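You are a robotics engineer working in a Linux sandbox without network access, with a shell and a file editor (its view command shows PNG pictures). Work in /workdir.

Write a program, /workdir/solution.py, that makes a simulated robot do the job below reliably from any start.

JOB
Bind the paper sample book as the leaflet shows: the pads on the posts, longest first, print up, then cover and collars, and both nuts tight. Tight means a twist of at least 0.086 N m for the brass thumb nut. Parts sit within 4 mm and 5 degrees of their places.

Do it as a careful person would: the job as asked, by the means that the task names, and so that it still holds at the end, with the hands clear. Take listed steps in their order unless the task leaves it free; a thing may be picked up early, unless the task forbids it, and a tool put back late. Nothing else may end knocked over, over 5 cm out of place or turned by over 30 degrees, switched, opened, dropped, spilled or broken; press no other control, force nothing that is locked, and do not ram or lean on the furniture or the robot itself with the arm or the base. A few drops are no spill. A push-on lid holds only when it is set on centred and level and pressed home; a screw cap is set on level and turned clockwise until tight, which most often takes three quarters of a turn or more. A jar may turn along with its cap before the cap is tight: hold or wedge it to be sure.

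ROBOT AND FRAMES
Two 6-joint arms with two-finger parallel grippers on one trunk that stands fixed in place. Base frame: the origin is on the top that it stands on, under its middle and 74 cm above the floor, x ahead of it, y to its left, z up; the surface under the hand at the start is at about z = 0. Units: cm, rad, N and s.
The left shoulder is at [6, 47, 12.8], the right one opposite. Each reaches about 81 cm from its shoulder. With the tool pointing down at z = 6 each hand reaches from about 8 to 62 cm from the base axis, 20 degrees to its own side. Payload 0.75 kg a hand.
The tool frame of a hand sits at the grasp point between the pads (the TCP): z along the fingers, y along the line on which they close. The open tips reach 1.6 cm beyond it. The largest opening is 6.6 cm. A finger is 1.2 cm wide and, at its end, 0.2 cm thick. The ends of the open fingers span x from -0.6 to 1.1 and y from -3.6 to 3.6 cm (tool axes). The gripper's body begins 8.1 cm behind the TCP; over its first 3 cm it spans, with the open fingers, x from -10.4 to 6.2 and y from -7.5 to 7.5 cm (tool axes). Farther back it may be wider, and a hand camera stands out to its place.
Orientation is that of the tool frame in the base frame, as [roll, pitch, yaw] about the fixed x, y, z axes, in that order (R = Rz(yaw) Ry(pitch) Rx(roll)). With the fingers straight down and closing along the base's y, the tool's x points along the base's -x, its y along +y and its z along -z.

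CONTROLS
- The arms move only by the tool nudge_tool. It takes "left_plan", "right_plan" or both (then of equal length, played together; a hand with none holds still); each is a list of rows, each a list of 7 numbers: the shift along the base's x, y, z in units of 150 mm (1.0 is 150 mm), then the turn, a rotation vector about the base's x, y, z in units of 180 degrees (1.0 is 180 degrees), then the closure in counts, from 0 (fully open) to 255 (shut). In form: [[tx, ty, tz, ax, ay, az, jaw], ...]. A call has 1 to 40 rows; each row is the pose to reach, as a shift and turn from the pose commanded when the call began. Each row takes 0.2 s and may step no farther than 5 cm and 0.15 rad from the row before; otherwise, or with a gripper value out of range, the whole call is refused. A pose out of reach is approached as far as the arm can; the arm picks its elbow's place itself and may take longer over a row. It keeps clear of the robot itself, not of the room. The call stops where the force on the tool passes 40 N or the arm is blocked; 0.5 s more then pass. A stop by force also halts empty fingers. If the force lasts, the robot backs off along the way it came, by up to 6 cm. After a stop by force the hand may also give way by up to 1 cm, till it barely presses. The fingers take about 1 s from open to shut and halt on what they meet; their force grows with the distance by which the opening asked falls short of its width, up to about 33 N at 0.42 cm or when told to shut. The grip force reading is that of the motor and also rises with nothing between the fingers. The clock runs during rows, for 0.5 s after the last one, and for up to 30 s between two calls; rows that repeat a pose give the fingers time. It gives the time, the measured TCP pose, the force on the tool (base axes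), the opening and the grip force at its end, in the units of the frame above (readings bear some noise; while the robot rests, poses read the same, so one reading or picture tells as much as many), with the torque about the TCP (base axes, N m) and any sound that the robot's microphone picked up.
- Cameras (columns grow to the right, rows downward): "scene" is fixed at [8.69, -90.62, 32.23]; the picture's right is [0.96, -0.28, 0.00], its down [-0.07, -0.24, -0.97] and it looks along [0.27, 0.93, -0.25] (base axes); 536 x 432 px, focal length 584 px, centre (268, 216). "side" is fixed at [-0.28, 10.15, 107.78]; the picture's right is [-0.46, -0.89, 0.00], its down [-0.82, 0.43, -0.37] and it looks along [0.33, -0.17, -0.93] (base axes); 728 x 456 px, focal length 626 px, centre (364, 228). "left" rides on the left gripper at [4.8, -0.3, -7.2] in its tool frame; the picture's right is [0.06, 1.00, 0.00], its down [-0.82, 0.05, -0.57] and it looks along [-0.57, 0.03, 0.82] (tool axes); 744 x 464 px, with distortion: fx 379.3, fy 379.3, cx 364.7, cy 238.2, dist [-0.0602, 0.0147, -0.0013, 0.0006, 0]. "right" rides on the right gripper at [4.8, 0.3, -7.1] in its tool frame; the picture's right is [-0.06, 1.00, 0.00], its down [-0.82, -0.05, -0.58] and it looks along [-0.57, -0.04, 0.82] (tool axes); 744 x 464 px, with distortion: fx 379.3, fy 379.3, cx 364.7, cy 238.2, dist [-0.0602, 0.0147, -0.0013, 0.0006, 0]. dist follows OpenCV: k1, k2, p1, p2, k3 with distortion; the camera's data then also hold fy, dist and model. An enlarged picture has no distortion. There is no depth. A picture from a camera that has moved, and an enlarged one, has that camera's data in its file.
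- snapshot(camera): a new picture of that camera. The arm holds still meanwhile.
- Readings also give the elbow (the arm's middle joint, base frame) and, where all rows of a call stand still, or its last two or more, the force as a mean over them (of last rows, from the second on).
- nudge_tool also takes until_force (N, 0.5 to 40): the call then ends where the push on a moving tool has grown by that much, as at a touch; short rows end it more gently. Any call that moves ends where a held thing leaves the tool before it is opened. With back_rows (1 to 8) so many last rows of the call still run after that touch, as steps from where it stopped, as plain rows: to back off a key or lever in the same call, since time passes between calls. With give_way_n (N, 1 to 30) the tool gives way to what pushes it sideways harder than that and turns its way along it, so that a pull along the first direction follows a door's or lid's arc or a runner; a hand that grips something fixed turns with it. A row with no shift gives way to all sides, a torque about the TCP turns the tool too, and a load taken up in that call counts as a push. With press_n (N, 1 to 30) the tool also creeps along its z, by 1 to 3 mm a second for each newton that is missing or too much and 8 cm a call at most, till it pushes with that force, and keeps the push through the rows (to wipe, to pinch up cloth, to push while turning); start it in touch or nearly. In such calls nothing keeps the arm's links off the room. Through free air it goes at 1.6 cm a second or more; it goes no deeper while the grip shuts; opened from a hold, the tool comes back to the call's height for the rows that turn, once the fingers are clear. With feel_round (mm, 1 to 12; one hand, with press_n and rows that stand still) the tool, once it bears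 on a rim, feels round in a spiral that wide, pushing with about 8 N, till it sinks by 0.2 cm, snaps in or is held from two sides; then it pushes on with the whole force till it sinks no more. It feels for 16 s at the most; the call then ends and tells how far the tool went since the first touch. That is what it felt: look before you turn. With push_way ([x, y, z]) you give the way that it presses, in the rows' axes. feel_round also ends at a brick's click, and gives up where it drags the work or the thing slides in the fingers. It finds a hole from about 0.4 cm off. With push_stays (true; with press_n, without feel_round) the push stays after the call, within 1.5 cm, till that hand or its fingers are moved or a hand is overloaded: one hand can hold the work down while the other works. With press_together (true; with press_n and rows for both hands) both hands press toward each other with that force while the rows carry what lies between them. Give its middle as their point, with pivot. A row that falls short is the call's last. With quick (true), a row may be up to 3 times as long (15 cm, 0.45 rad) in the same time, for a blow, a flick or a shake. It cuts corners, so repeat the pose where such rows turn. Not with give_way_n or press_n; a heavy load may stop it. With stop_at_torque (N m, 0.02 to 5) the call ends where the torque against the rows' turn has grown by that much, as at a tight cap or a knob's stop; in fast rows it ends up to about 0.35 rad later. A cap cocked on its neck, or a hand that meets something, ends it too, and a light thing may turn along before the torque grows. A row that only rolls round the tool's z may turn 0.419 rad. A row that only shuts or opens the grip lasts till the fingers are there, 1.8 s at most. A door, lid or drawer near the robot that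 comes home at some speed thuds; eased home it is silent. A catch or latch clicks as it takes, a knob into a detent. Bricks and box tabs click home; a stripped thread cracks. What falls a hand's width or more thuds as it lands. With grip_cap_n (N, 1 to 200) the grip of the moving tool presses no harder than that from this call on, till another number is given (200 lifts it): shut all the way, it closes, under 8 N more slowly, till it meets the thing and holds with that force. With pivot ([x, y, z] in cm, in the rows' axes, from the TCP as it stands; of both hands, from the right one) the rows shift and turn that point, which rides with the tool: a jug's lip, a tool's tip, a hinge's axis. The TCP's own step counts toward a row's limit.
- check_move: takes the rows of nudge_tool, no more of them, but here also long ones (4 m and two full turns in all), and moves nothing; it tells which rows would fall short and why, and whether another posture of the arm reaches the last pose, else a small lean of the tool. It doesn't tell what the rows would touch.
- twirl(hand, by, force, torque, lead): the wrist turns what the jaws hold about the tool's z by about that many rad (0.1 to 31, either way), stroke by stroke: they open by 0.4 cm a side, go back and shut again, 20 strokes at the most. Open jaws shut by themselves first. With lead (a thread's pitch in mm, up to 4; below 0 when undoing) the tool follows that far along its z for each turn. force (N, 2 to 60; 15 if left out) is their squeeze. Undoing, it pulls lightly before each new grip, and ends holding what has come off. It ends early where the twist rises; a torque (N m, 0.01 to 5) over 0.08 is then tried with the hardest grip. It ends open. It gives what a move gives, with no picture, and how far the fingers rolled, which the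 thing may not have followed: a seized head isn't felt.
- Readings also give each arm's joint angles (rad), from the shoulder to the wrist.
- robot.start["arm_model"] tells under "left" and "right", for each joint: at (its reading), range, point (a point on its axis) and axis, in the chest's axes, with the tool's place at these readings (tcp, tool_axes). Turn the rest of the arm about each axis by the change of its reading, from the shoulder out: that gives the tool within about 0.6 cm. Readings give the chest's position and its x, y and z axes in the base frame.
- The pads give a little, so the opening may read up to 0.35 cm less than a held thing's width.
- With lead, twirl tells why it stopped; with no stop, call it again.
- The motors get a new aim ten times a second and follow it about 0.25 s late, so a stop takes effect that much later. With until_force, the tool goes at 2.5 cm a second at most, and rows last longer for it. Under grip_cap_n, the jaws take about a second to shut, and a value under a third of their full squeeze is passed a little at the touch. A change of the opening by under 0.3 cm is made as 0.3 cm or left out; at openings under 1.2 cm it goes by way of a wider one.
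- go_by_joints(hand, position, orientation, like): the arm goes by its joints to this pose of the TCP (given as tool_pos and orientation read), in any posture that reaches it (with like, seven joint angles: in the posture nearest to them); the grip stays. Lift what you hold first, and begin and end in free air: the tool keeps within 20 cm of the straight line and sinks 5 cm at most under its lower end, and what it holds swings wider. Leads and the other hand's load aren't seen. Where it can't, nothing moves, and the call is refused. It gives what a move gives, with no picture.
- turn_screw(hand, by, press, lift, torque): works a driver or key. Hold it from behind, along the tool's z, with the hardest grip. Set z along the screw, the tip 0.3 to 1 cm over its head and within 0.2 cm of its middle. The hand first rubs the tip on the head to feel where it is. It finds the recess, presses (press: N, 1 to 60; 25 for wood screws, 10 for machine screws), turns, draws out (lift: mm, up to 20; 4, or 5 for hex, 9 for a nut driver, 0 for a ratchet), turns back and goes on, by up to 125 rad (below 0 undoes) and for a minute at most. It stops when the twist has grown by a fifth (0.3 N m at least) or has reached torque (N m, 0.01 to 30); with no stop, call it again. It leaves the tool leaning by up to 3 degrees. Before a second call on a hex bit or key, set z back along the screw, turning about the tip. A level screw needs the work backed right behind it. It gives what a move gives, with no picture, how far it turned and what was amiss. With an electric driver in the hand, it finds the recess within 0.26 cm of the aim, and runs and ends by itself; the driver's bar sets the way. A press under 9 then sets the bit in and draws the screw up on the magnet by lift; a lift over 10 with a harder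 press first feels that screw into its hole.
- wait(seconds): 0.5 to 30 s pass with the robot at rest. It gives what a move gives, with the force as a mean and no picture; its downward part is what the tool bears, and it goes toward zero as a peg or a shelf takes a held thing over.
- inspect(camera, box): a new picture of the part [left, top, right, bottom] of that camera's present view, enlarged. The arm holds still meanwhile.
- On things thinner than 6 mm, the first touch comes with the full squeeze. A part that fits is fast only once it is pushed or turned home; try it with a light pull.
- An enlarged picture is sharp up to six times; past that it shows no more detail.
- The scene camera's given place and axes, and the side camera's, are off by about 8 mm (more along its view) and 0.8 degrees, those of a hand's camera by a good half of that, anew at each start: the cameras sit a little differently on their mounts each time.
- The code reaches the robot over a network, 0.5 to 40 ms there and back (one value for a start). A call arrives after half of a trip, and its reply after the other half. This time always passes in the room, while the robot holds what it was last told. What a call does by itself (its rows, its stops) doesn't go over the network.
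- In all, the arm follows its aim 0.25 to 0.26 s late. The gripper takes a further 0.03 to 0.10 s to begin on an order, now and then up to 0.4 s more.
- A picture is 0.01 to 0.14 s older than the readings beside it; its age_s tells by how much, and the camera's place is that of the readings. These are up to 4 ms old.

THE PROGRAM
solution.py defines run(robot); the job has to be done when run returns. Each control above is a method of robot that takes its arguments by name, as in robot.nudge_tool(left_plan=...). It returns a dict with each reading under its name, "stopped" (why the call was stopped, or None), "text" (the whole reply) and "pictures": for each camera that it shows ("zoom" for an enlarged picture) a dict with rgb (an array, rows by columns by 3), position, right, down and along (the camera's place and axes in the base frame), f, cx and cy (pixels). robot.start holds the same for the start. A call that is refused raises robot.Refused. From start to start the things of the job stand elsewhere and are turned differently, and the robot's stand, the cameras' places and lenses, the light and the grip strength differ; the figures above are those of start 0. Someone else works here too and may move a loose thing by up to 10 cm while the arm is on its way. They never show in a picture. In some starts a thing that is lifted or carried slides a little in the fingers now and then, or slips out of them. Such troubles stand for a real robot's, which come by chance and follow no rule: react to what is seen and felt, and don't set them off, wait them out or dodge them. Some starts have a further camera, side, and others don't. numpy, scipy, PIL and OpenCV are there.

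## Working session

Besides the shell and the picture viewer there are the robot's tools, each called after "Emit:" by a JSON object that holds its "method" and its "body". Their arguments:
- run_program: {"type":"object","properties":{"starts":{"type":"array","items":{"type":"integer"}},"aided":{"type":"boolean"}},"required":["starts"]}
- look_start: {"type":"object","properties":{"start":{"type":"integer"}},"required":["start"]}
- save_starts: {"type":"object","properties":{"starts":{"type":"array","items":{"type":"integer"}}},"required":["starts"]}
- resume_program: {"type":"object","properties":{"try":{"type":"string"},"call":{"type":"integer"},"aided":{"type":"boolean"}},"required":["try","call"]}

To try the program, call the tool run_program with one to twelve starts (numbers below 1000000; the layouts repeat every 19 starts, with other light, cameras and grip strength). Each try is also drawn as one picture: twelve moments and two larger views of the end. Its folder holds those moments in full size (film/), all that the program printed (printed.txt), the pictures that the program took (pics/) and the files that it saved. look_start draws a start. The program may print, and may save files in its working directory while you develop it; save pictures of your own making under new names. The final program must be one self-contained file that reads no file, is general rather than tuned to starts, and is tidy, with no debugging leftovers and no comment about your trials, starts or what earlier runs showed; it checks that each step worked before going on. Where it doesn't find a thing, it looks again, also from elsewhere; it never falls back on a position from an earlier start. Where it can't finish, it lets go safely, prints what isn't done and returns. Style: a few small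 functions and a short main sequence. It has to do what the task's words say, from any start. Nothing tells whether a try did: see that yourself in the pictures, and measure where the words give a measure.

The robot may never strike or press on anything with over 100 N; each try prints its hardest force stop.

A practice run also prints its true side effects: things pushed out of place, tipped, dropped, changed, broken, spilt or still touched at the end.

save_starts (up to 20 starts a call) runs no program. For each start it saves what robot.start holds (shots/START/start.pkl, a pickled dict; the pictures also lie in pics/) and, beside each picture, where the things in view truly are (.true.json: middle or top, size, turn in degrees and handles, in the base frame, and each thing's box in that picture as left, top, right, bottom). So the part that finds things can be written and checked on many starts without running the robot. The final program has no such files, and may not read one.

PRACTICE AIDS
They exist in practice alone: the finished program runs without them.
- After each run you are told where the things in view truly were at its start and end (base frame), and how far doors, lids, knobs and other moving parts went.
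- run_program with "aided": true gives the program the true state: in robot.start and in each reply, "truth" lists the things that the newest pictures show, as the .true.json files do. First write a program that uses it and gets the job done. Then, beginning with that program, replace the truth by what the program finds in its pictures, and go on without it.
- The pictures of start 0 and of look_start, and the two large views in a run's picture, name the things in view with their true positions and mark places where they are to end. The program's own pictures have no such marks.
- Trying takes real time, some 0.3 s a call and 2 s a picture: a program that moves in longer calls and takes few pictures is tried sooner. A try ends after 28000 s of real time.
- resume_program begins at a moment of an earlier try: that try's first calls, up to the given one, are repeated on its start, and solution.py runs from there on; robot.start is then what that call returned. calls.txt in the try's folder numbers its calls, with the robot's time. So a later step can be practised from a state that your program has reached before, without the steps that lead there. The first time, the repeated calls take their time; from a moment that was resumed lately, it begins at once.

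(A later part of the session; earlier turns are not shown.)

Emit:
{"method": "run_program", "body": {"starts": [78,90,91,95]}}

```text
start 78: the program ran to its end; ended at 1352 s after 770 calls; force stops 0; side effects: none; picture: runs/027_start78/film.png
truly, at the start (base frame, cm): black sample pad middle [25.1, -32.0, 1.7], turned -109.0 degrees; purple sample pad middle [34.5, 53.7, 1.7], turned -97.0 degrees; blue sample pad middle [32.4, 36.6, 1.7], turned -97.0 degrees; teal sample pad middle [30.6, -15.7, 1.7], turned -109.0 degrees; green sample pad middle [33.5, 45.2, 1.7], turned -97.0 degrees; yellow sample pad middle [33.3, -7.5, 1.7], turned -109.0 degrees; orange sample pad middle [27.9, -23.8, 1.7], turned -109.0 degrees; red sample pad middle [31.3, 28.1, 1.7], turned -97.0 degrees; pink sample pad middle [47.7, 34.3, 1.7], turned -92.0 degrees; leather cover middle [47.4, 25.7, 1.7], turned -92.0 degrees; steel collar middle [20.1, 3.0, 0.3], turned -12.0 degrees; steel collar middle [43.0, 0.6, 0.3], turned -57.0 degrees; brass thumb nut middle [44.9, -21.1, 0.7], turned 88.0 degrees; brass thumb nut middle [29.7, 0.6, 0.6], turned -164.0 degrees; back board middle [31.3, 10.0, 4.4], turned -90.0 degrees; ribbed rest middle [29.2, -19.8, 0.7], turned -109.0 degrees
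truly, at the end (base frame, cm): black sample pad middle [31.7, 10.1, 1.3], turned -90.0 degrees; purple sample pad middle [32.4, 9.9, 1.9], turned -89.0 degrees; blue sample pad middle [33.2, 10.0, 2.5], turned -90.0 degrees; teal sample pad middle [33.9, 10.2, 3.1], turned -91.0 degrees; green sample pad middle [34.7, 10.2, 3.7], turned -91.0 degrees; yellow sample pad middle [35.5, 10.0, 4.3], turned -90.0 degrees; orange sample pad middle [36.2, 10.0, 4.9], turned -89.0 degrees; red sample pad middle [36.9, 10.0, 5.5], turned -89.0 degrees; pink sample pad middle [37.6, 10.1, 6.1], turned -91.0 degrees; leather cover middle [38.4, 10.1, 6.6], turned -91.0 degrees; steel collar middle [40.4, 8.3, 7.1], turned 72.0 degrees; steel collar middle [40.4, 11.9, 7.1], turned -67.0 degrees; brass thumb nut middle [40.5, 11.8, 8.0], turned 127.0 degrees; brass thumb nut middle [40.5, 8.2, 8.0], turned 139.0 degrees; ribbed rest middle [32.9, 40.9, 0.7], turned -97.0 degrees; ribbed rest middle [29.3, -19.7, 0.7], turned -109.0 degrees
[483] nut: it is not where it was seen
[770] The book is bound.

start 90: the program ran to its end; ended at 1476 s after 804 calls; force stops 0; side effects: none; picture: runs/027_start90/film.png
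truly, at the start (base frame, cm): black sample pad middle [27.5, -39.7, 1.7], turned -96.0 degrees; purple sample pad middle [23.9, 36.8, 1.7], turned -72.0 degrees; blue sample pad middle [29.1, 20.4, 1.7], turned -72.0 degrees; teal sample pad middle [29.4, -22.6, 1.7], turned -96.0 degrees; green sample pad middle [26.5, 28.6, 1.7], turned -72.0 degrees; yellow sample pad middle [30.3, -14.1, 1.7], turned -96.0 degrees; orange sample pad middle [28.4, -31.2, 1.7], turned -96.0 degrees; red sample pad middle [31.7, 12.2, 1.7], turned -72.0 degrees; pink sample pad middle [44.7, 20.7, 1.7], turned -95.0 degrees; leather cover middle [43.9, 12.1, 1.7], turned -95.0 degrees; steel collar middle [43.1, -8.8, 0.3], turned 44.0 degrees; steel collar middle [52.1, 6.3, 0.3], turned 34.0 degrees; brass thumb nut middle [27.3, -7.4, 0.6], turned -165.0 degrees; brass thumb nut middle [35.0, -6.6, 0.6], turned 114.0 degrees; back board middle [31.3, 0.0, 4.4], turned -90.0 degrees; ribbed rest middle [28.9, -26.9, 0.7], turned -96.0 degrees
truly, at the end (base frame, cm): black sample pad middle [31.8, 0.0, 1.3], turned -90.0 degrees; purple sample pad middle [32.5, 0.0, 1.9], turned -90.0 degrees; blue sample pad middle [33.2, 0.0, 2.5], turned -91.0 degrees; teal sample pad middle [34.0, -0.1, 3.1], turned -90.0 degrees; green sample pad middle [34.7, 0.0, 3.7], turned -90.0 degrees; yellow sample pad middle [35.4, 0.0, 4.3], turned -90.0 degrees; orange sample pad middle [36.2, 0.0, 4.9], turned -90.0 degrees; red sample pad middle [36.9, 0.0, 5.5], turned -90.0 degrees; pink sample pad middle [37.7, 0.1, 6.1], turned -91.0 degrees; leather cover middle [38.5, 0.0, 6.7], turned -91.0 degrees; steel collar middle [40.5, -1.8, 7.2], turned 32.0 degrees; steel collar middle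 [40.5, 1.8, 7.2], turned 36.0 degrees; brass thumb nut middle [40.5, 1.8, 8.1], turned -12.0 degrees; brass thumb nut middle [40.5, -1.8, 8.1], turned -39.0 degrees; ribbed rest middle [28.9, -26.8, 0.7], turned -96.0 degrees; ribbed rest middle [27.8, 24.5, 0.7], turned -72.0 degrees
[104] blue pad: stopped in row 6 (left hand): the held thing left the tool; the c
[551] nut: the fingers missed it
[564] nut: stopped in row 5 (right hand): the held thing left the tool; the comma
[604] nut: stopped in row 1 (right hand): the held thing left the tool; the comma
[804] The book is bound.

start 91: the program ran to its end; ended at 1261 s after 707 calls; force stops 2, the hardest at 58 N; side effects: none; picture: runs/027_start91/film.png
truly, at the start (base frame, cm): black sample pad middle [29.9, -42.5, 1.7], turned -98.0 degrees; purple sample pad middle [25.8, 37.8, 1.7], turned -109.0 degrees; blue sample pad middle [20.1, 21.5, 1.7], turned -109.0 degrees; teal sample pad middle [32.3, -25.5, 1.7], turned -98.0 degrees; green sample pad middle [23.0, 29.7, 1.7], turned -109.0 degrees; yellow sample pad middle [33.5, -16.9, 1.7], turned -98.0 degrees; orange sample pad middle [31.1, -34.0, 1.7], turned -98.0 degrees; red sample pad middle [17.3, 13.4, 1.7], turned -109.0 degrees; pink sample pad middle [41.7, 24.8, 1.7], turned -97.0 degrees; leather cover middle [40.6, 16.3, 1.7], turned -97.0 degrees; steel collar middle [53.5, -36.6, 0.3], turned -66.0 degrees; steel collar middle [48.4, 0.6, 0.3], turned 144.0 degrees; brass thumb nut middle [40.0, -32.4, 0.6], turned 32.0 degrees; brass thumb nut middle [20.5, -28.6, 0.6], turned 115.0 degrees; back board middle [31.3, 0.0, 4.4], turned -90.0 degrees; ribbed rest middle [31.7, -29.7, 0.7], turned -98.0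 degrees
truly, at the end (base frame, cm): black sample pad middle [32.0, -0.1, 1.6], turned -89.0 degrees; purple sample pad middle [32.7, -0.2, 2.3], turned -89.0 degrees; blue sample pad middle [33.5, -0.1, 2.9], turned -89.0 degrees; teal sample pad middle [34.2, -0.1, 3.5], turned -90.0 degrees; green sample pad middle [34.9, 0.0, 4.1], turned -90.0 degrees; yellow sample pad middle [35.6, -0.1, 4.7], turned -90.0 degrees; orange sample pad middle [36.4, -0.1, 5.4], turned -90.0 degrees; red sample pad middle [37.1, -0.1, 6.0], turned -90.0 degrees; pink sample pad middle [37.8, 0.0, 6.6], turned -90.0 degrees; leather cover middle [38.6, 0.1, 7.2], turned -91.0 degrees; steel collar middle [40.6, -1.8, 7.8], turned -49.0 degrees; brass thumb nut middle [40.6, 1.8, 8.7], turned 61.0 degrees; brass thumb nut middle [20.6, -28.5, 0.6], turned 115.0 degrees; reply card pack middle [67.0, 45.0, 4.5], turned -83.0 degrees; reply card pack middle [67.0, 45.0, 1.5], turned -77.0 degrees; ribbed rest middle [31.8, -29.5, 0.7], turned -98.0 degrees
[481] nut: the fingers missed it
[551] nut: stopped in row 3 (right hand): the force on the tool passed its limit 
[555] nut: it is not where it was seen
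[593] nut: stopped in row 6 (right hand): the force on the tool passed its limit 
[599] nut: it is not where it was seen
stuck

start 95: the program crashed; ended at 931 s after 528 calls; force stops 0; side effects: none; picture: runs/027_start95/film.png
truly, at the start (base frame, cm): black sample pad middle [32.1, -36.9, 1.7], turned -86.0 degrees; purple sample pad middle [35.9, 43.2, 1.7], turned -106.0 degrees; blue sample pad middle [31.2, 26.6, 1.7], turned -106.0 degrees; teal sample pad middle [30.9, -19.7, 1.7], turned -86.0 degrees; green sample pad middle [33.5, 34.9, 1.7], turned -106.0 degrees; yellow sample pad middle [30.3, -11.2, 1.7], turned -86.0 degrees; orange sample pad middle [31.5, -28.3, 1.7], turned -86.0 degrees; red sample pad middle [28.8, 18.3, 1.7], turned -106.0 degrees; pink sample pad middle [46.6, 23.1, 1.7], turned -90.0 degrees; leather cover middle [46.6, 14.5, 1.7], turned -90.0 degrees; steel collar middle [46.6, -6.0, 0.3], turned -32.0 degrees; steel collar middle [15.8, -6.3, 0.3], turned -169.0 degrees; brass thumb nut middle [50.4, -6.5, 0.6], turned -52.0 degrees; brass thumb nut middle [41.1, -45.1, 0.6], turned -133.0 degrees; back board middle [31.3, 0.0, 4.4], turned -90.0 degrees; ribbed rest middle [46.6, 18.8, 0.7], turned -90.0 degrees
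truly, at the end (base frame, cm): black sample pad middle [31.7, -0.2, 1.3], turned -89.0 degrees; purple sample pad middle [32.4, 0.0, 1.9], turned -90.0 degrees; blue sample pad middle [33.2, -0.1, 2.5], turned -90.0 degrees; teal sample pad middle [33.9, -0.2, 3.1], turned -89.0 degrees; green sample pad middle [34.7, -0.1, 3.7], turned -90.0 degrees; yellow sample pad middle [35.4, -0.1, 4.3], turned -90.0 degrees; orange sample pad middle [36.2, -0.1, 4.9], turned -90.0 degrees; red sample pad middle [37.0, 0.0, 5.5], turned -91.0 degrees; pink sample pad middle [37.7, 0.1, 6.1], turned -91.0 degrees; leather cover middle [38.4, 0.1, 6.7], turned -90.0 degrees; steel collar middle [40.5, 1.8, 7.2], turned -92.0 degrees; steel collar middle [40.5, -1.7, 7.2], turned 179.0 degrees; brass thumb nut middle [50.4, -6.5, 0.6], turned -52.0 degrees; brass thumb nut middle [40.5, -1.7, 8.1], turned -148.0 degrees; back board middle [31.3, 0.1, 4.4], turned -90.0 degrees; ribbed rest middle [46.6, 18.8, 0.7], turned -90.0 degrees
[235] red pad: stopped in row 6 (left hand): the held thing left the tool; the co
[464] nut: stopped in row 4 (right hand): the held thing left the tool; the comma
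Traceback (most recent call last):
  File "solution.py", line 1413, in run
    try: (globals().get('main') or _run)(robot)
         ~~~~~~~~~~~~~~~~~~~~~~~~~~~~~~~^^^^^^^
  File "solution.py", line 1295, in run
    while bench and parts and attempt(robot, parts[0].name, 18, install, bench, parts[0]):
                              ~~~~~~~^^^^^^^^^^^^^^^^^^^^^^^^^^^^^^^^^^^^^^^^^^^^^^^^^^^^
  File "solution.py", line 1281, in attempt
    result = step(*arguments)
  File "solution.py", line 1265, in install
    secure(bench, part)
    ~~~~~~^^^^^^^^^^^^^
  File "solution.py", line 1236, in secure
    tighten(arm, part, raised(goal, fit.pose[2, 3] - goal[2, 3]))
    ~~~~~~~^^^^^^^^^^^^^^^^^^^^^^^^^^^^^^^^^^^^^^^^^^^^^^^^^^^^^^
  File "solution.py", line 1187, in tighten
    arm.roll(STROKE)
    ~~~~~~~~^^^^^^^^
  File "solution.py", line 1345, in g
    try: r=f(*a,**k)
           ~^^^^^^^^
  File "solution.py", line 284, in roll
    self.play([start + part * change for part in np.linspace(0, 1, count + 1)[1:]], **options)
    ~~~~~~~~~^^^^^^^^^^^^^^^^^^^^^^^^^^^^^^^^^^^^^^^^^^^^^^^^^^^^^^^^^^^^^^^^^^^^^^^^^^^^^^^^^
  File "solution.py", line 197, in play
    self.slack = aims[-1] - self.q
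                 ~~~~~~~~~^~~~~~~~
TypeError: unsupported operand type(s) for -: 'float' and 'NoneType'
```

```bash
cd /workdir && wc -l src/*.py && cat src/a_base.py src/b_arm.py
```

```text
   80 src/a_base.py
  222 src/b_arm.py
  180 src/c_view.py
  137 src/d_things.py
  138 src/e_survey.py
  173 src/f_parts.py
   85 src/g_plan.py
  182 src/h_handle.py
  101 src/i_main.py
 1298 total
"""Bind the paper sample book: pads, cover, collars and nuts go onto the two posts.

Lengths are in cm. A pose is a 4 x 4 matrix in the base frame. A pad's frame lies on its top
face, midway between its holes, with x towards the near end of the holes' edge.
"""
from math import dist

import cv2
import numpy as np
from scipy.spatial.transform import Rotation


class Mishap(Exception):
    """A step did not come off."""


def check(good, trouble):
    if not good:
        raise Mishap(trouble)


# ---------------------------------------------------------------- poses

def turn(vector):
    return cv2.Rodrigues(np.array(vector, float))[0]


def pose(position=(0, 0, 0), axes=np.eye(3)):
    result = np.eye(4)
    result[:3, :3], result[:3, 3] = axes, position
    return result


def level(x, y, z, yaw=0.0):
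    return pose((x, y, z), turn((0, 0, yaw)))


def pointing(tilt=0.0):
    """A tool that points down, closes along y and has its tips swung towards x by tilt."""
    return pose(axes=turn((0, np.pi - tilt, 0)))


def moved(start, step):
    """The pose after a shift and a turn, both in base axes."""
    return pose(start[:3, 3] + step[:3], turn(step[3:]) @ start[:3, :3])


def raised(start, height):
    return pose((0, 0, height)) @ start


def gap(start, goal):
    """The step that moves start to goal."""
    spin = Rotation.from_matrix(goal[:3, :3] @ start[:3, :3].T).as_rotvec()
    return np.r_[goal[:3, 3] - start[:3, 3], spin]


def apply(frame, points):
    return np.asarray(points, float) @ frame[:3, :3].T + frame[:3, 3]


def spread(frames, points):
    """As apply, for an array of frames."""
    return points @ np.swapaxes(frames[..., :3, :3], -1, -2) + frames[..., None, :3, 3]


def heading(frame):
    return np.arctan2(frame[..., 1, 0], frame[..., 0, 0])


def wrapped(angle):
    return (angle + np.pi) % (2 * np.pi) - np.pi


def ramp(value, none, full):
    return np.clip((value - none) / (full - none), 0, 1)


inv, norm = np.linalg.inv, np.linalg.norm


# ---------------------------------------------------------------- arms

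JOINTS = [0, 1, 3, 4, 5, 6]
MIRRORED = [1, 0, 0, 1, 0, 1]                       # joints that count the other way on the right arm
SHOULDER, ROLL = np.eye(6)[[1, 5]]
DEAD_BAND = np.array([3, 4, 9, 4, 4, 2]) * 1e-3     # how far each joint trails its command, unloaded
SHAKE = np.array([0, 0, 0, 18, 18, 10]) * 1e-3
OPEN, SHUT = 0, 255
TIP = 1.6                                           # the fingertips, beyond the tool's origin
STRETCH = 59.8                                      # from shoulder to wrist, at the most


def camera_pose(picture):
    axes = np.array([picture["right"], picture["down"], picture["along"]]).T
    return pose(picture["position"], Rotation.from_matrix(axes).as_matrix())


class Arm:
    """One arm: its kinematics, the errors of its readings, and moves that allow for friction."""

    def __init__(self, robot, side):
        self.robot, self.side = robot, side
        start = robot.start
        model = start["arm_model"][side]
        chest = pose(start["chest position"], np.array(start["chest axes"]).T)
        self.points = apply(chest, model["point"])[JOINTS]
        self.signs = np.where(MIRRORED, np.sign(self.points[0, 1]), 1)
        self.rest = self.signs * np.array(model["at"])[JOINTS]
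        self.limits = (np.array(model["range"])[JOINTS] + (0.03, -0.03)).T
        self.axes = np.array(model["axis"])[JOINTS] @ chest[:3, :3].T
        self.axes *= (self.signs / norm(self.axes, axis=1))[:, None]
        self.home = self.reading(start)
        self.wrist = apply(inv(self.home), self.points[4])
        self.sample = start["pictures"][side]
        self.mount = inv(self.home) @ camera_pose(self.sample)
        self.errors = np.zeros(11)
        self.lens = np.eye(4)
        self.slack = np.zeros(6)
        self.jaw, self.held = OPEN, None
        self.table = self.board = None
        self.take(start)

    def reading(self, reply):
        axes = Rotation.from_euler("xyz", reply[self.side + "_orientation"]).as_matrix()
        return pose(reply[self.side + "_tool_pos"], axes)

    def take(self, reply):
        self.reply, self.opening = reply, reply[self.side + "_opening"]
        angles = self.signs * np.array(reply[self.side + "_joint angles"])[JOINTS]
        self.q = self.solve(self.reading(reply), angles, self.chain)

    def chain(self, q):
        """The tool's pose as the motors read it, and its Jacobian."""
        frame, axes, points = np.eye(4), [], []
        for axis, point, angle in zip(self.axes, self.points, q - self.rest):
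            axes.append(frame[:3, :3] @ axis)
            points.append(apply(frame, point))
            spin = turn(axis * angle)
            frame = frame @ pose(point - spin @ point, spin)
        frame = frame @ self.home
        return frame, np.hstack([np.cross(axes, frame[:3, 3] - points), axes]).T

    def true(self, q):
        """As chain, with the joints' offsets and the sag of shoulder and elbow."""
        sag = np.zeros(6)
        sag[1:3] = self.errors[6:8] * self.chain(q)[1][2, 1:3] / 50
        return self.chain(q + self.errors[:6] + sag)

    def solve(self, goal, q, model=None):
        for _ in range(30):
            frame, jacobian = (model or self.true)(q)
            step = np.linalg.lstsq(jacobian, gap(frame, goal), rcond=None)[0]
            q = q + step / max(1, 2 * norm(step))
            if norm(step) < 1e-5:
                return q
        return None

    def camera(self, tool):
        return tool @ pose((0, 0, TIP), turn(self.errors[8:])) @ pose((0, 0, -TIP)) @ self.lens @ self.mount

    @property
    def tool(self):
        return self.true(self.q)[0]

    def bearings(self, tools):
        """For poses of the tool: the way from shoulder to wrist, its azimuth, and the hand's roll."""
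        way = tools[..., :3, :3] @ self.wrist + tools[..., :3, 3] - self.points[1]
        azimuth = np.arctan2(way[..., 1], way[..., 0])
        return way, azimuth, wrapped(azimuth - heading(tools) - np.pi)

    def strain(self, tools):
        """How awkward poses of the tool are. Infinite where they are out of reach."""
        way, azimuth, roll = self.bearings(tools)
        stretch = norm(way, axis=-1)
        cost = ramp(stretch, 55, STRETCH) ** 2 + ramp(norm(way[..., :2], axis=-1), 25, 12) + 0.1 * (roll - azimuth / 2) ** 2
        return np.where((stretch < STRETCH) & (abs(roll) < 2.7), cost, np.inf)

    def posture(self, goal):
        """The joint angles that reach a true pose, or come as near to it as they can."""
        way, azimuth, roll = self.bearings(goal)
        spare = np.sqrt((STRETCH + 0.1) ** 2 - way[2] ** 2) / norm(way[:2]) - 1
        q = self.solve(pose((*way[:2] * min(spare, 0), 0)) @ goal, np.array([-azimuth, 0.3, 1.5, 0, 1.3, -roll]))
        check(q is not None, "a pose is out of reach")
        return np.clip(q, *self.limits)

    def trail(self, q, way):
        """How far joints that go a given way, from -1 to 1, trail their command. The load adds friction."""
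        load = SHOULDER * (abs(self.chain(q)[1][2, 1]) / 50)
        return way * DEAD_BAND + (way - 1) * 0.017 * load

    def play(self, aims, **options):
        """Command a series of postures. The slack is what the joints then lack of the last one."""
        here = self.chain(self.q + self.slack)[0]
        rows = [[*map(float, gap(here, self.chain(aim)[0]) / np.repeat([15, np.pi], 3)), self.jaw] for aim in aims]
        self.take(self.robot.nudge_tool(**{self.side + "_plan": rows}, **options))
        self.slack = aims[-1] - self.q
        if self.reply["stopped"]:
            self.slack *= 0
            check("torque" in self.reply["stopped"], self.reply["stopped"])

    def course(self, end, count, bow=0):
        """Postures from the present one to another, on a straight line or one that bows out along x."""
        first, last = self.chain(self.q)[0][:3, 3], self.chain(end)[0][:3, 3]
        parts, postures = np.linspace(0, 1, count + 1), [self.q]
        for part in parts[1:] - 0.05 * np.sin(2 * np.pi * parts[1:]):
            between = self.q + part * (end - self.q)
            place = first + part * (last - first) + (bow * np.sin(np.pi * part), 0, 0)
            found = self.solve(pose(place, self.chain(between)[0][:3, :3]), between, self.chain)
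            postures.append(between if found is None else found)
        return np.array(postures)

    def move(self, goal, pace=2.8, bow=0):
        """Go to a true pose, at about pace cm a row. Returns the slack that friction does not explain."""
        end = self.posture(goal)
        rough = [self.chain(q)[0] for q in self.course(end, 10, bow)]
        steps = norm(np.reshape([gap(a, b) for a, b in zip(rough, rough[1:])], (10, 2, 3)), axis=2)
        postures = self.course(end, int(10 * (steps / (1.25 * pace, 0.1)).max()) + 2, bow)
        low, high = self.trail(self.q, -1), self.trail(self.q, 1)
        way, aims = np.clip(2 * (self.slack - low) / (high - low) - 1, -1, 1), []
        for q, step in zip(postures, np.diff([2 * postures[0] - postures[1], *postures], axis=0)):
            way = np.clip(way + np.clip(step / 5e-4, -1, 1), -1, 1)
            aims.append(q + self.trail(q, way))
        self.play([*aims, aims[-1]][:40])
        excess = self.slack - np.clip(self.slack, self.trail(self.q, -1), self.trail(self.q, 1))
        self.slack -= excess
        return self.move(goal, pace) if len(aims) > 39 else excess

    def reach(self, goal, within=0.25):
        for _ in range(4):
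            self.move(goal)
            if norm(gap(self.tool, goal) * [1, 1, 1, 10, 10, 10]) < within:
                break

    def press(self, goal):
        """Go gently down to a pose, or until the hand rests on something."""
        push = 0
        for _ in range(4):
            height = self.tool[2, 3]
            push += self.move(goal, 0.7)
            if not goal[2, 3] + 0.08 < self.tool[2, 3] < height - 0.05:
                break
        self.slack += np.clip(push, -0.03, 0.03)

    def lower(self, goal):
        self.reach(raised(goal, 1.6))
        self.press(goal)

    def grip(self, jaw):
        """Set the jaws, with the joints' push taken off."""
        rest = self.q + self.trail(self.q, 0.3 * SHOULDER)
        self.jaw = jaw
        self.play([rest + (self.q + self.slack - rest) * part for part in (0.4, 0, 0, 0, 0, 0)])

    def hover(self, goal, height):
        """Take the posture for a pose, but with the tool lifted above it by the shoulder."""
        q = self.posture(goal)
        self.move(self.true(q + SHOULDER * height / self.true(q)[1][2, 1])[0], 1)

    def sink(self, height):
        """Lower what is held to a height by the shoulder alone, which leaves the wrist's aim as it is."""
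        for _ in range(4):
            depth = (self.tool @ self.held)[2, 3] - height
            if depth > 0.15:
                start = self.q + np.where(SHOULDER, np.maximum(self.trail(self.q, 1), self.slack), self.slack)
                angle = -min(0.6 * depth + 0.1, 0.7) / self.true(self.q)[1][2, 1]
                self.play([start + SHOULDER * part * angle for part in np.linspace(0, 1, 5)])

    def settle(self, goal):
        """Bring what is held over a goal with the wrist's joints, shaken free of their friction."""
        for _ in range(10):
            tool, joints = self.true(self.q)
            miss = gap(tool @ self.held, goal)[[0, 1, 5]]
            if norm(miss * (1, 1, 1.8)) < 0.04:
                break
            joints[:3] += np.cross(joints[3:].T, tool[:3, :3] @ self.held[:3, 3]).T
            aim = self.q + self.slack + np.r_[0, 0, 0, np.linalg.solve(joints[[0, 1, 5], 3:], miss)]
            self.play([aim + part * SHAKE for part in (1, -0.75, 0.55, -0.4, 0.25, -0.1, 0)])

    def roll(self, angle, **options):
        """Turn the last joint alone to an angle. With the tool pointing down, less is clockwise."""
        start, change = self.q + self.slack, ROLL * (angle - self.q[5])
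        count = min(int(norm(change) / 0.14) + 1, 40)
        self.play([start + part * change for part in np.linspace(0, 1, count + 1)[1:]], **options)

    def twist(self):
        """The torque that it takes to turn the tool on clockwise, as a mean over a few small steps."""
        torques = []
        for _ in range(6):
            self.play([self.q + self.slack - 0.035 * ROLL])
            torques.append(-self.tool[:3, 2] @ self.reply[self.side + "_moment"])
        return np.mean(torques)

    def look(self, point=None, zoom=1):
        """A picture from the hand's camera, enlarged round a point."""
        if zoom == 1:
            return View(self, self.robot.snapshot(camera=self.side)["pictures"][self.side])
        size, local = np.array(self.sample["rgb"].shape[1::-1]), apply(inv(self.camera(self.tool)), point)
        middle = local[:2] / local[2] * self.sample["f"] + (self.sample["cx"], self.sample["cy"])
        corner = np.clip(middle - size / zoom / 2, 0, size - size / zoom)
        part = [int(edge) for edge in np.r_[corner, corner + size / zoom]]
        return View(self, self.robot.inspect(camera=self.side, box=part)["pictures"]["zoom"])
```

```bash
cd /workdir && cat src/h_handle.py src/i_main.py
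```

```text
# ---------------------------------------------------------------- handling

STROKE, TIGHT = 2.7, 0.13


def travel(bench, arm, goal, load=np.zeros((0, 3))):
    """Go to a pose, high enough for the hand and the points of its load to pass over everything."""
    for other in bench.arms:
        if other is not arm:
            park(other)
    points, end = np.vstack([hand_points(arm.opening), load]), arm.posture(goal)
    needs = {bow: bench.table.clear_height(np.array([arm.true(q)[0] for q in arm.course(end, 16, bow)]), points)
             for bow in (0, 8, -8)}
    bow = min(needs, key=lambda bow: max(needs[bow], 14))
    height = min(needs[bow], 20)
    if arm.tool[2, 3] < height - 0.5:
        arm.move(raised(arm.tool, height - arm.tool[2, 3]))
    arm.move(raised(goal, max(height - goal[2, 3], 0)), bow=bow)
    if goal[2, 3] < height:
        arm.move(goal)


def carry(bench, arm, part, place):
    travel(bench, arm, place @ inv(arm.held), apply(arm.held, part.points))


def measure_hold(arm, part, view=None):
    """See how the part sits in the fingers now, if a picture tells."""
    check(arm.opening > part.width - 0.35, "it has slipped out of the fingers")
    view = view or arm.look(apply(arm.tool, arm.held[:3, 3]), part.zoom)
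    fit = locate(part, view, view.tool @ arm.held, True)
    if fit:
        arm.held = inv(view.tool) @ fit.pose
    return fit


def tools_on(point, depth=0):
    """Poses of the tool with its tips at a point, by yaw and tilt."""
    return np.array([[level(*point, yaw) @ pinch(tilt, depth) for tilt in TILTS] for yaw in TURNS])


def size_up(bench, part):
    """Look at a small part from as straight above as a hand can get."""
    tools = tools_on(part.place[:3, 3]) @ pose((0, 0, -9))
    cost = bench.table.risk(tools, 3, bench.table.room()) + 3 * abs(TILTS + 0.2)
    arm, tool = bench.easiest(tools, lambda arm: cost + arm.strain(tools))
    travel(bench, arm, tool)
    fit = part.examine(arm.look(part.place[:3, 3], part.zoom), part.classify)
    check(fit, "it is not where it was seen")
    part.place = fit.pose


def drag(bench, part):
    """Slide a part that no hand gets round out into the open, with the fingertips pressed on its top."""
    room, points = bench.table.room(part), apply(part.place, part.points)
    shifts = [turn((0, 0, way)) @ (5, 0, 0) for way in TURNS]
    shift = min(shifts, key=lambda shift: sum(ramp(room[cells(points + k * shift)], 3, 0).sum() for k in (0.2, 0.5, 1)))
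    tools = tools_on(apply(part.place, part.top))
    arm, tool = bench.easiest(tools, lambda arm: sum(effort(bench.table, arm, pose(k * shift) @ tools, 0, room) for k in (0, 1)))
    travel(bench, arm, raised(tool, 4))
    arm.grip(SHUT)
    arm.lower(raised(tool, -0.4))
    arm.move(pose(shift) @ raised(tool, -0.8), 0.5)
    arm.move(raised(arm.tool, 4), 1.5)
    arm.grip(part.jaw)
    part.place = None


def pick(bench, arm, part, source, grasp):
    """Take a part, unless it turns out to lie otherwise than planned for."""
    part.place = source
    travel(bench, arm, source @ grasp @ pose((0, 0, -9)))
    arm.grip(part.jaw)
    view = arm.look(source[:3, 3], part.zoom)
    fit = locate(part, view, source) or part.examine(view)
    if fit and norm(gap(source, fit.pose) * [1, 1, 1, 5, 5, 5]) > 2.5:
        part.place = fit.pose
        return False
    if fit:
        arm.move(raised(fit.pose @ grasp, 2))
        fit = locate(part, arm.look(fit.pose[:3, 3], part.zoom), fit.pose)
    check(fit, "it is not where it was seen")
    part.place = fit.pose
    arm.lower(part.place @ grasp)
    arm.grip(SHUT)
    check(abs(arm.opening - part.width) < 0.3, "the fingers missed it")
    arm.held, part.place = inv(arm.tool) @ part.place, None
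    arm.held[1, 3] = 0
    arm.move(raised(arm.tool, 4), 1.5)
    measure_hold(arm, part)
    return True


def let_go(arm, part):
    arm.held = None
    arm.grip(part.jaw)
    arm.move(raised(arm.tool, 3), 1.5)


def put_down(bench, arm, part, spot, grasp):
    travel(bench, arm, raised(spot @ grasp, 2), apply(arm.held, part.points))
    check(arm.opening > part.width - 0.35, "it has slipped out of the fingers")
    arm.held, part.place = None, spot
    arm.lower(raised(spot @ grasp, 0.1))
    let_go(arm, part)


def find_posts(view, board, sides):
    """The fit of the board, if the tips of these posts are all in sight. One alone tells nothing of its height."""
    doubt = [0.3, 0.3, 0.3, 1e-4, 1e-4, 0.01] if len(sides) > 1 else [0.3, 0.3, 0.02, 1e-4, 1e-4, 1e-4]
    fit = Fit(view, lambda eye: [(post_outline(eye, y, 0.8), brass) for y in sides], board, doubt, (20, 12, 6, 4, 3))
    return fit if all(fit.hits[fit.points[:, 1] * y > 0].mean() > 0.65 for y in sides) else None


def sight_posts(bench, arm, part, above):
    """Hold the part beside its way onto the posts, and see both in one picture."""
    for _ in range(5):
        aside = part.stand_off(arm.camera(inv(arm.held))[:3, 3]) + (0, bench.shifts[0], 0)
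        carry(bench, arm, part, arm.board @ above @ pose(aside))
        view = arm.look(apply(arm.board @ above, 0.6 * aside), 2)
        posts = find_posts(view, arm.board, bench.bare) or part.is_round and find_posts(view, arm.board, [above[1, 3]])
        if measure_hold(arm, part, view) and posts:
            return posts.pose
        bench.shifts.append(bench.shifts.pop(0))
    raise Mishap("it cannot be lined up with the posts")


def thread(bench, arm, part, seat):
    """Feed the held part onto the tips of the posts."""
    above = raised(seat, POST_HEIGHT + part.foot + 0.4 - seat[2, 3])
    for _ in range(4):
        arm.board = sight_posts(bench, arm, part, above)
        start = arm.board @ above
        tips, part.seat = start[2, 3] - 0.4, seat
        arm.hover(start @ inv(arm.held), 1.7)
        arm.sink(start[2, 3])
        arm.settle(start)
        arm.sink(tips - 2 * part.entry - 0.15)
        measure_hold(arm, part)
        if (arm.tool @ arm.held)[2, 3] < tips - part.entry:
            return
        arm.grip(SHUT)
        arm.hover(arm.tool, 2)
        bench.shifts.append(bench.shifts.pop(0))
    raise Mishap("it does not go onto the posts")


def leave_on_posts(arm, part):
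    """Slide a part down the posts, or start a nut on its thread, and let go."""
    goal, arm.held = raised(arm.board @ part.seat @ inv(arm.held), 0.15), None
    if isinstance(part, Nut):
        arm.roll(-STROKE, stop_at_torque=0.1)
    else:
        arm.press(goal)
    let_go(arm, part)


def drive_home(arm):
    """Turn a nut that has begun to resist on, step by step. Tells whether it is tight."""
    twists = [0, arm.twist()]
    while 0.06 < twists[-1] and np.mean(twists[-2:]) < TIGHT + 0.02 and len(twists) < 8 and arm.q[5] > -2.8:
        twists.append(arm.twist())
    return np.mean(twists[-2:]) > TIGHT


def tighten(arm, nut, place):
    """Turn a nut that stands on its post clockwise, stroke by stroke, till it is tight."""
    arm.move(raised(level(*place[:3, 3]) @ pinch(0, 0.35), 2))
    for stroke in range(14):
        arm.roll(STROKE)
        arm.reach(level(*place[:3, 3], heading(arm.tool) + np.pi) @ pinch(0, 0.35), 0.2)
        arm.grip(SHUT)
        check(abs(arm.opening - nut.width) < 0.3, "the fingers missed it")
        arm.roll(-STROKE, stop_at_torque=0.1)
        if (arm.reply["stopped"] or stroke > 5) and drive_home(arm):
            return let_go(arm, nut)
        arm.grip(nut.jaw)
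        fit = locate(nut, arm.look(place[:3, 3], nut.zoom), place)
        place = raised(place, fit.pose[2, 3] - place[2, 3] if fit else -0.05)
    raise Mishap("it does not get tight")


# ---------------------------------------------------------------- the job

def fetch(bench, part):
    """Bring a part from wherever it lies onto the posts, or else a stage nearer to them."""
    if part.place is None:
        part.place = part.find(bench, sure=True)
    if part.place is None:
        bench.look_again()
        part.place = part.find(bench)
    check(part.place is not None, "it is nowhere to be seen")
    if part.is_round:
        size_up(bench, part)
    way = plan(bench, part)
    if way is None:
        return drag(bench, part)
    arm, source, first, last, target, direct = way
    if not pick(bench, arm, part, source, first):
        return
    if direct:
        bench.busy = arm
        thread(bench, arm, part, inv(bench.board) @ target)
        leave_on_posts(arm, part)
    else:
        put_down(bench, arm, part, target, last)


def secure(bench, part):
    """See that a part that was left on the posts is at its seat, and tighten it if it is a nut."""
    arm, seat, is_nut = bench.busy, part.seat, isinstance(part, Nut)
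    goal = raised(arm.board @ seat, 0.35 * is_nut)
    travel(bench, arm, raised(goal, 11.5 - goal[2, 3]) @ part.ways()[1][0] @ pose((0, 0, -1)))
    fit = locate(part, arm.look(goal[:3, 3], part.zoom), goal)
    if not fit or norm(gap(goal, fit.pose)[:3] / (0.5, 0.5, 0.8)) > 1:
        part.seat = None
        raise Mishap("it is not at its place")
    if is_nut:
        tighten(arm, part, raised(goal, fit.pose[2, 3] - goal[2, 3]))
        bench.bare = [y for y in bench.bare if y * seat[1, 3] < 0]
    part.seats.pop(np.argmin([norm((other - seat)[:3, 3]) for other in part.seats]))
    bench.height = seat[2, 3] + 0.1
    bench.table.pile_up(bench.height)


def free_hands(bench, part):
    """After a mishap, put down what a hand holds, or else open it."""
    for arm in bench.arms:
        if arm.held is not None and arm.opening > part.width - 0.35:
            grasp, part.seat = inv(arm.held), None
            spots, cramped = free_spots(bench.table, part)
            cost = cramped + effort(bench.table, arm, spots @ grasp, part.width + 1.2, bench.table.room())
            put_down(bench, arm, part, spots.reshape(-1, 4, 4)[cost.argmin()], grasp)
        elif arm.jaw == SHUT:
            let_go(arm, part)


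def install(bench, part):
    """Take a part as far towards its seat as can be done in one go. Tells whether it is there."""
    try:
        free_hands(bench, part)
        if part.seat is None:
            fetch(bench, part)
    except Mishap:
        part.place = None
        raise
    if part.seat is not None:
        secure(bench, part)
        return True


def withdraw(arms, bench, parts):
    if bench and parts:
        free_hands(bench, parts[0])
    for arm in arms:
        park(arm)
    return True


def attempt(robot, name, tries, step, *arguments):
    """Repeat a step till it reports success, and tell of its mishaps."""
    for _ in range(tries):
        try:
            result = step(*arguments)
            if result:
                return result
        except (Mishap, robot.Refused) as mishap:
            print(f"{name}: {mishap}")


def run(robot):
    arms = [Arm(robot, side) for side in ("left", "right")]
    parts = [Sheet(name, [pose((0, 0, top))]) for name, top in zip(SHEETS, STACK)]
    for kind, height in ((Collar, 0.3), (Nut, 1.2)):
        seats = [pose((0, y, STACK[-1] + height)) for y in (-POST_Y, POST_Y)]
        parts += [kind(seats), kind(seats)]
    bench = attempt(robot, "survey", 2, Bench, arms)
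    while bench and parts and attempt(robot, parts[0].name, 18, install, bench, parts[0]):
        parts.pop(0)
    attempt(robot, "hands", 3, withdraw, arms, bench, parts)
    print("Not done: " + ", ".join(part.name for part in parts) if parts else "The book is bound.")
```

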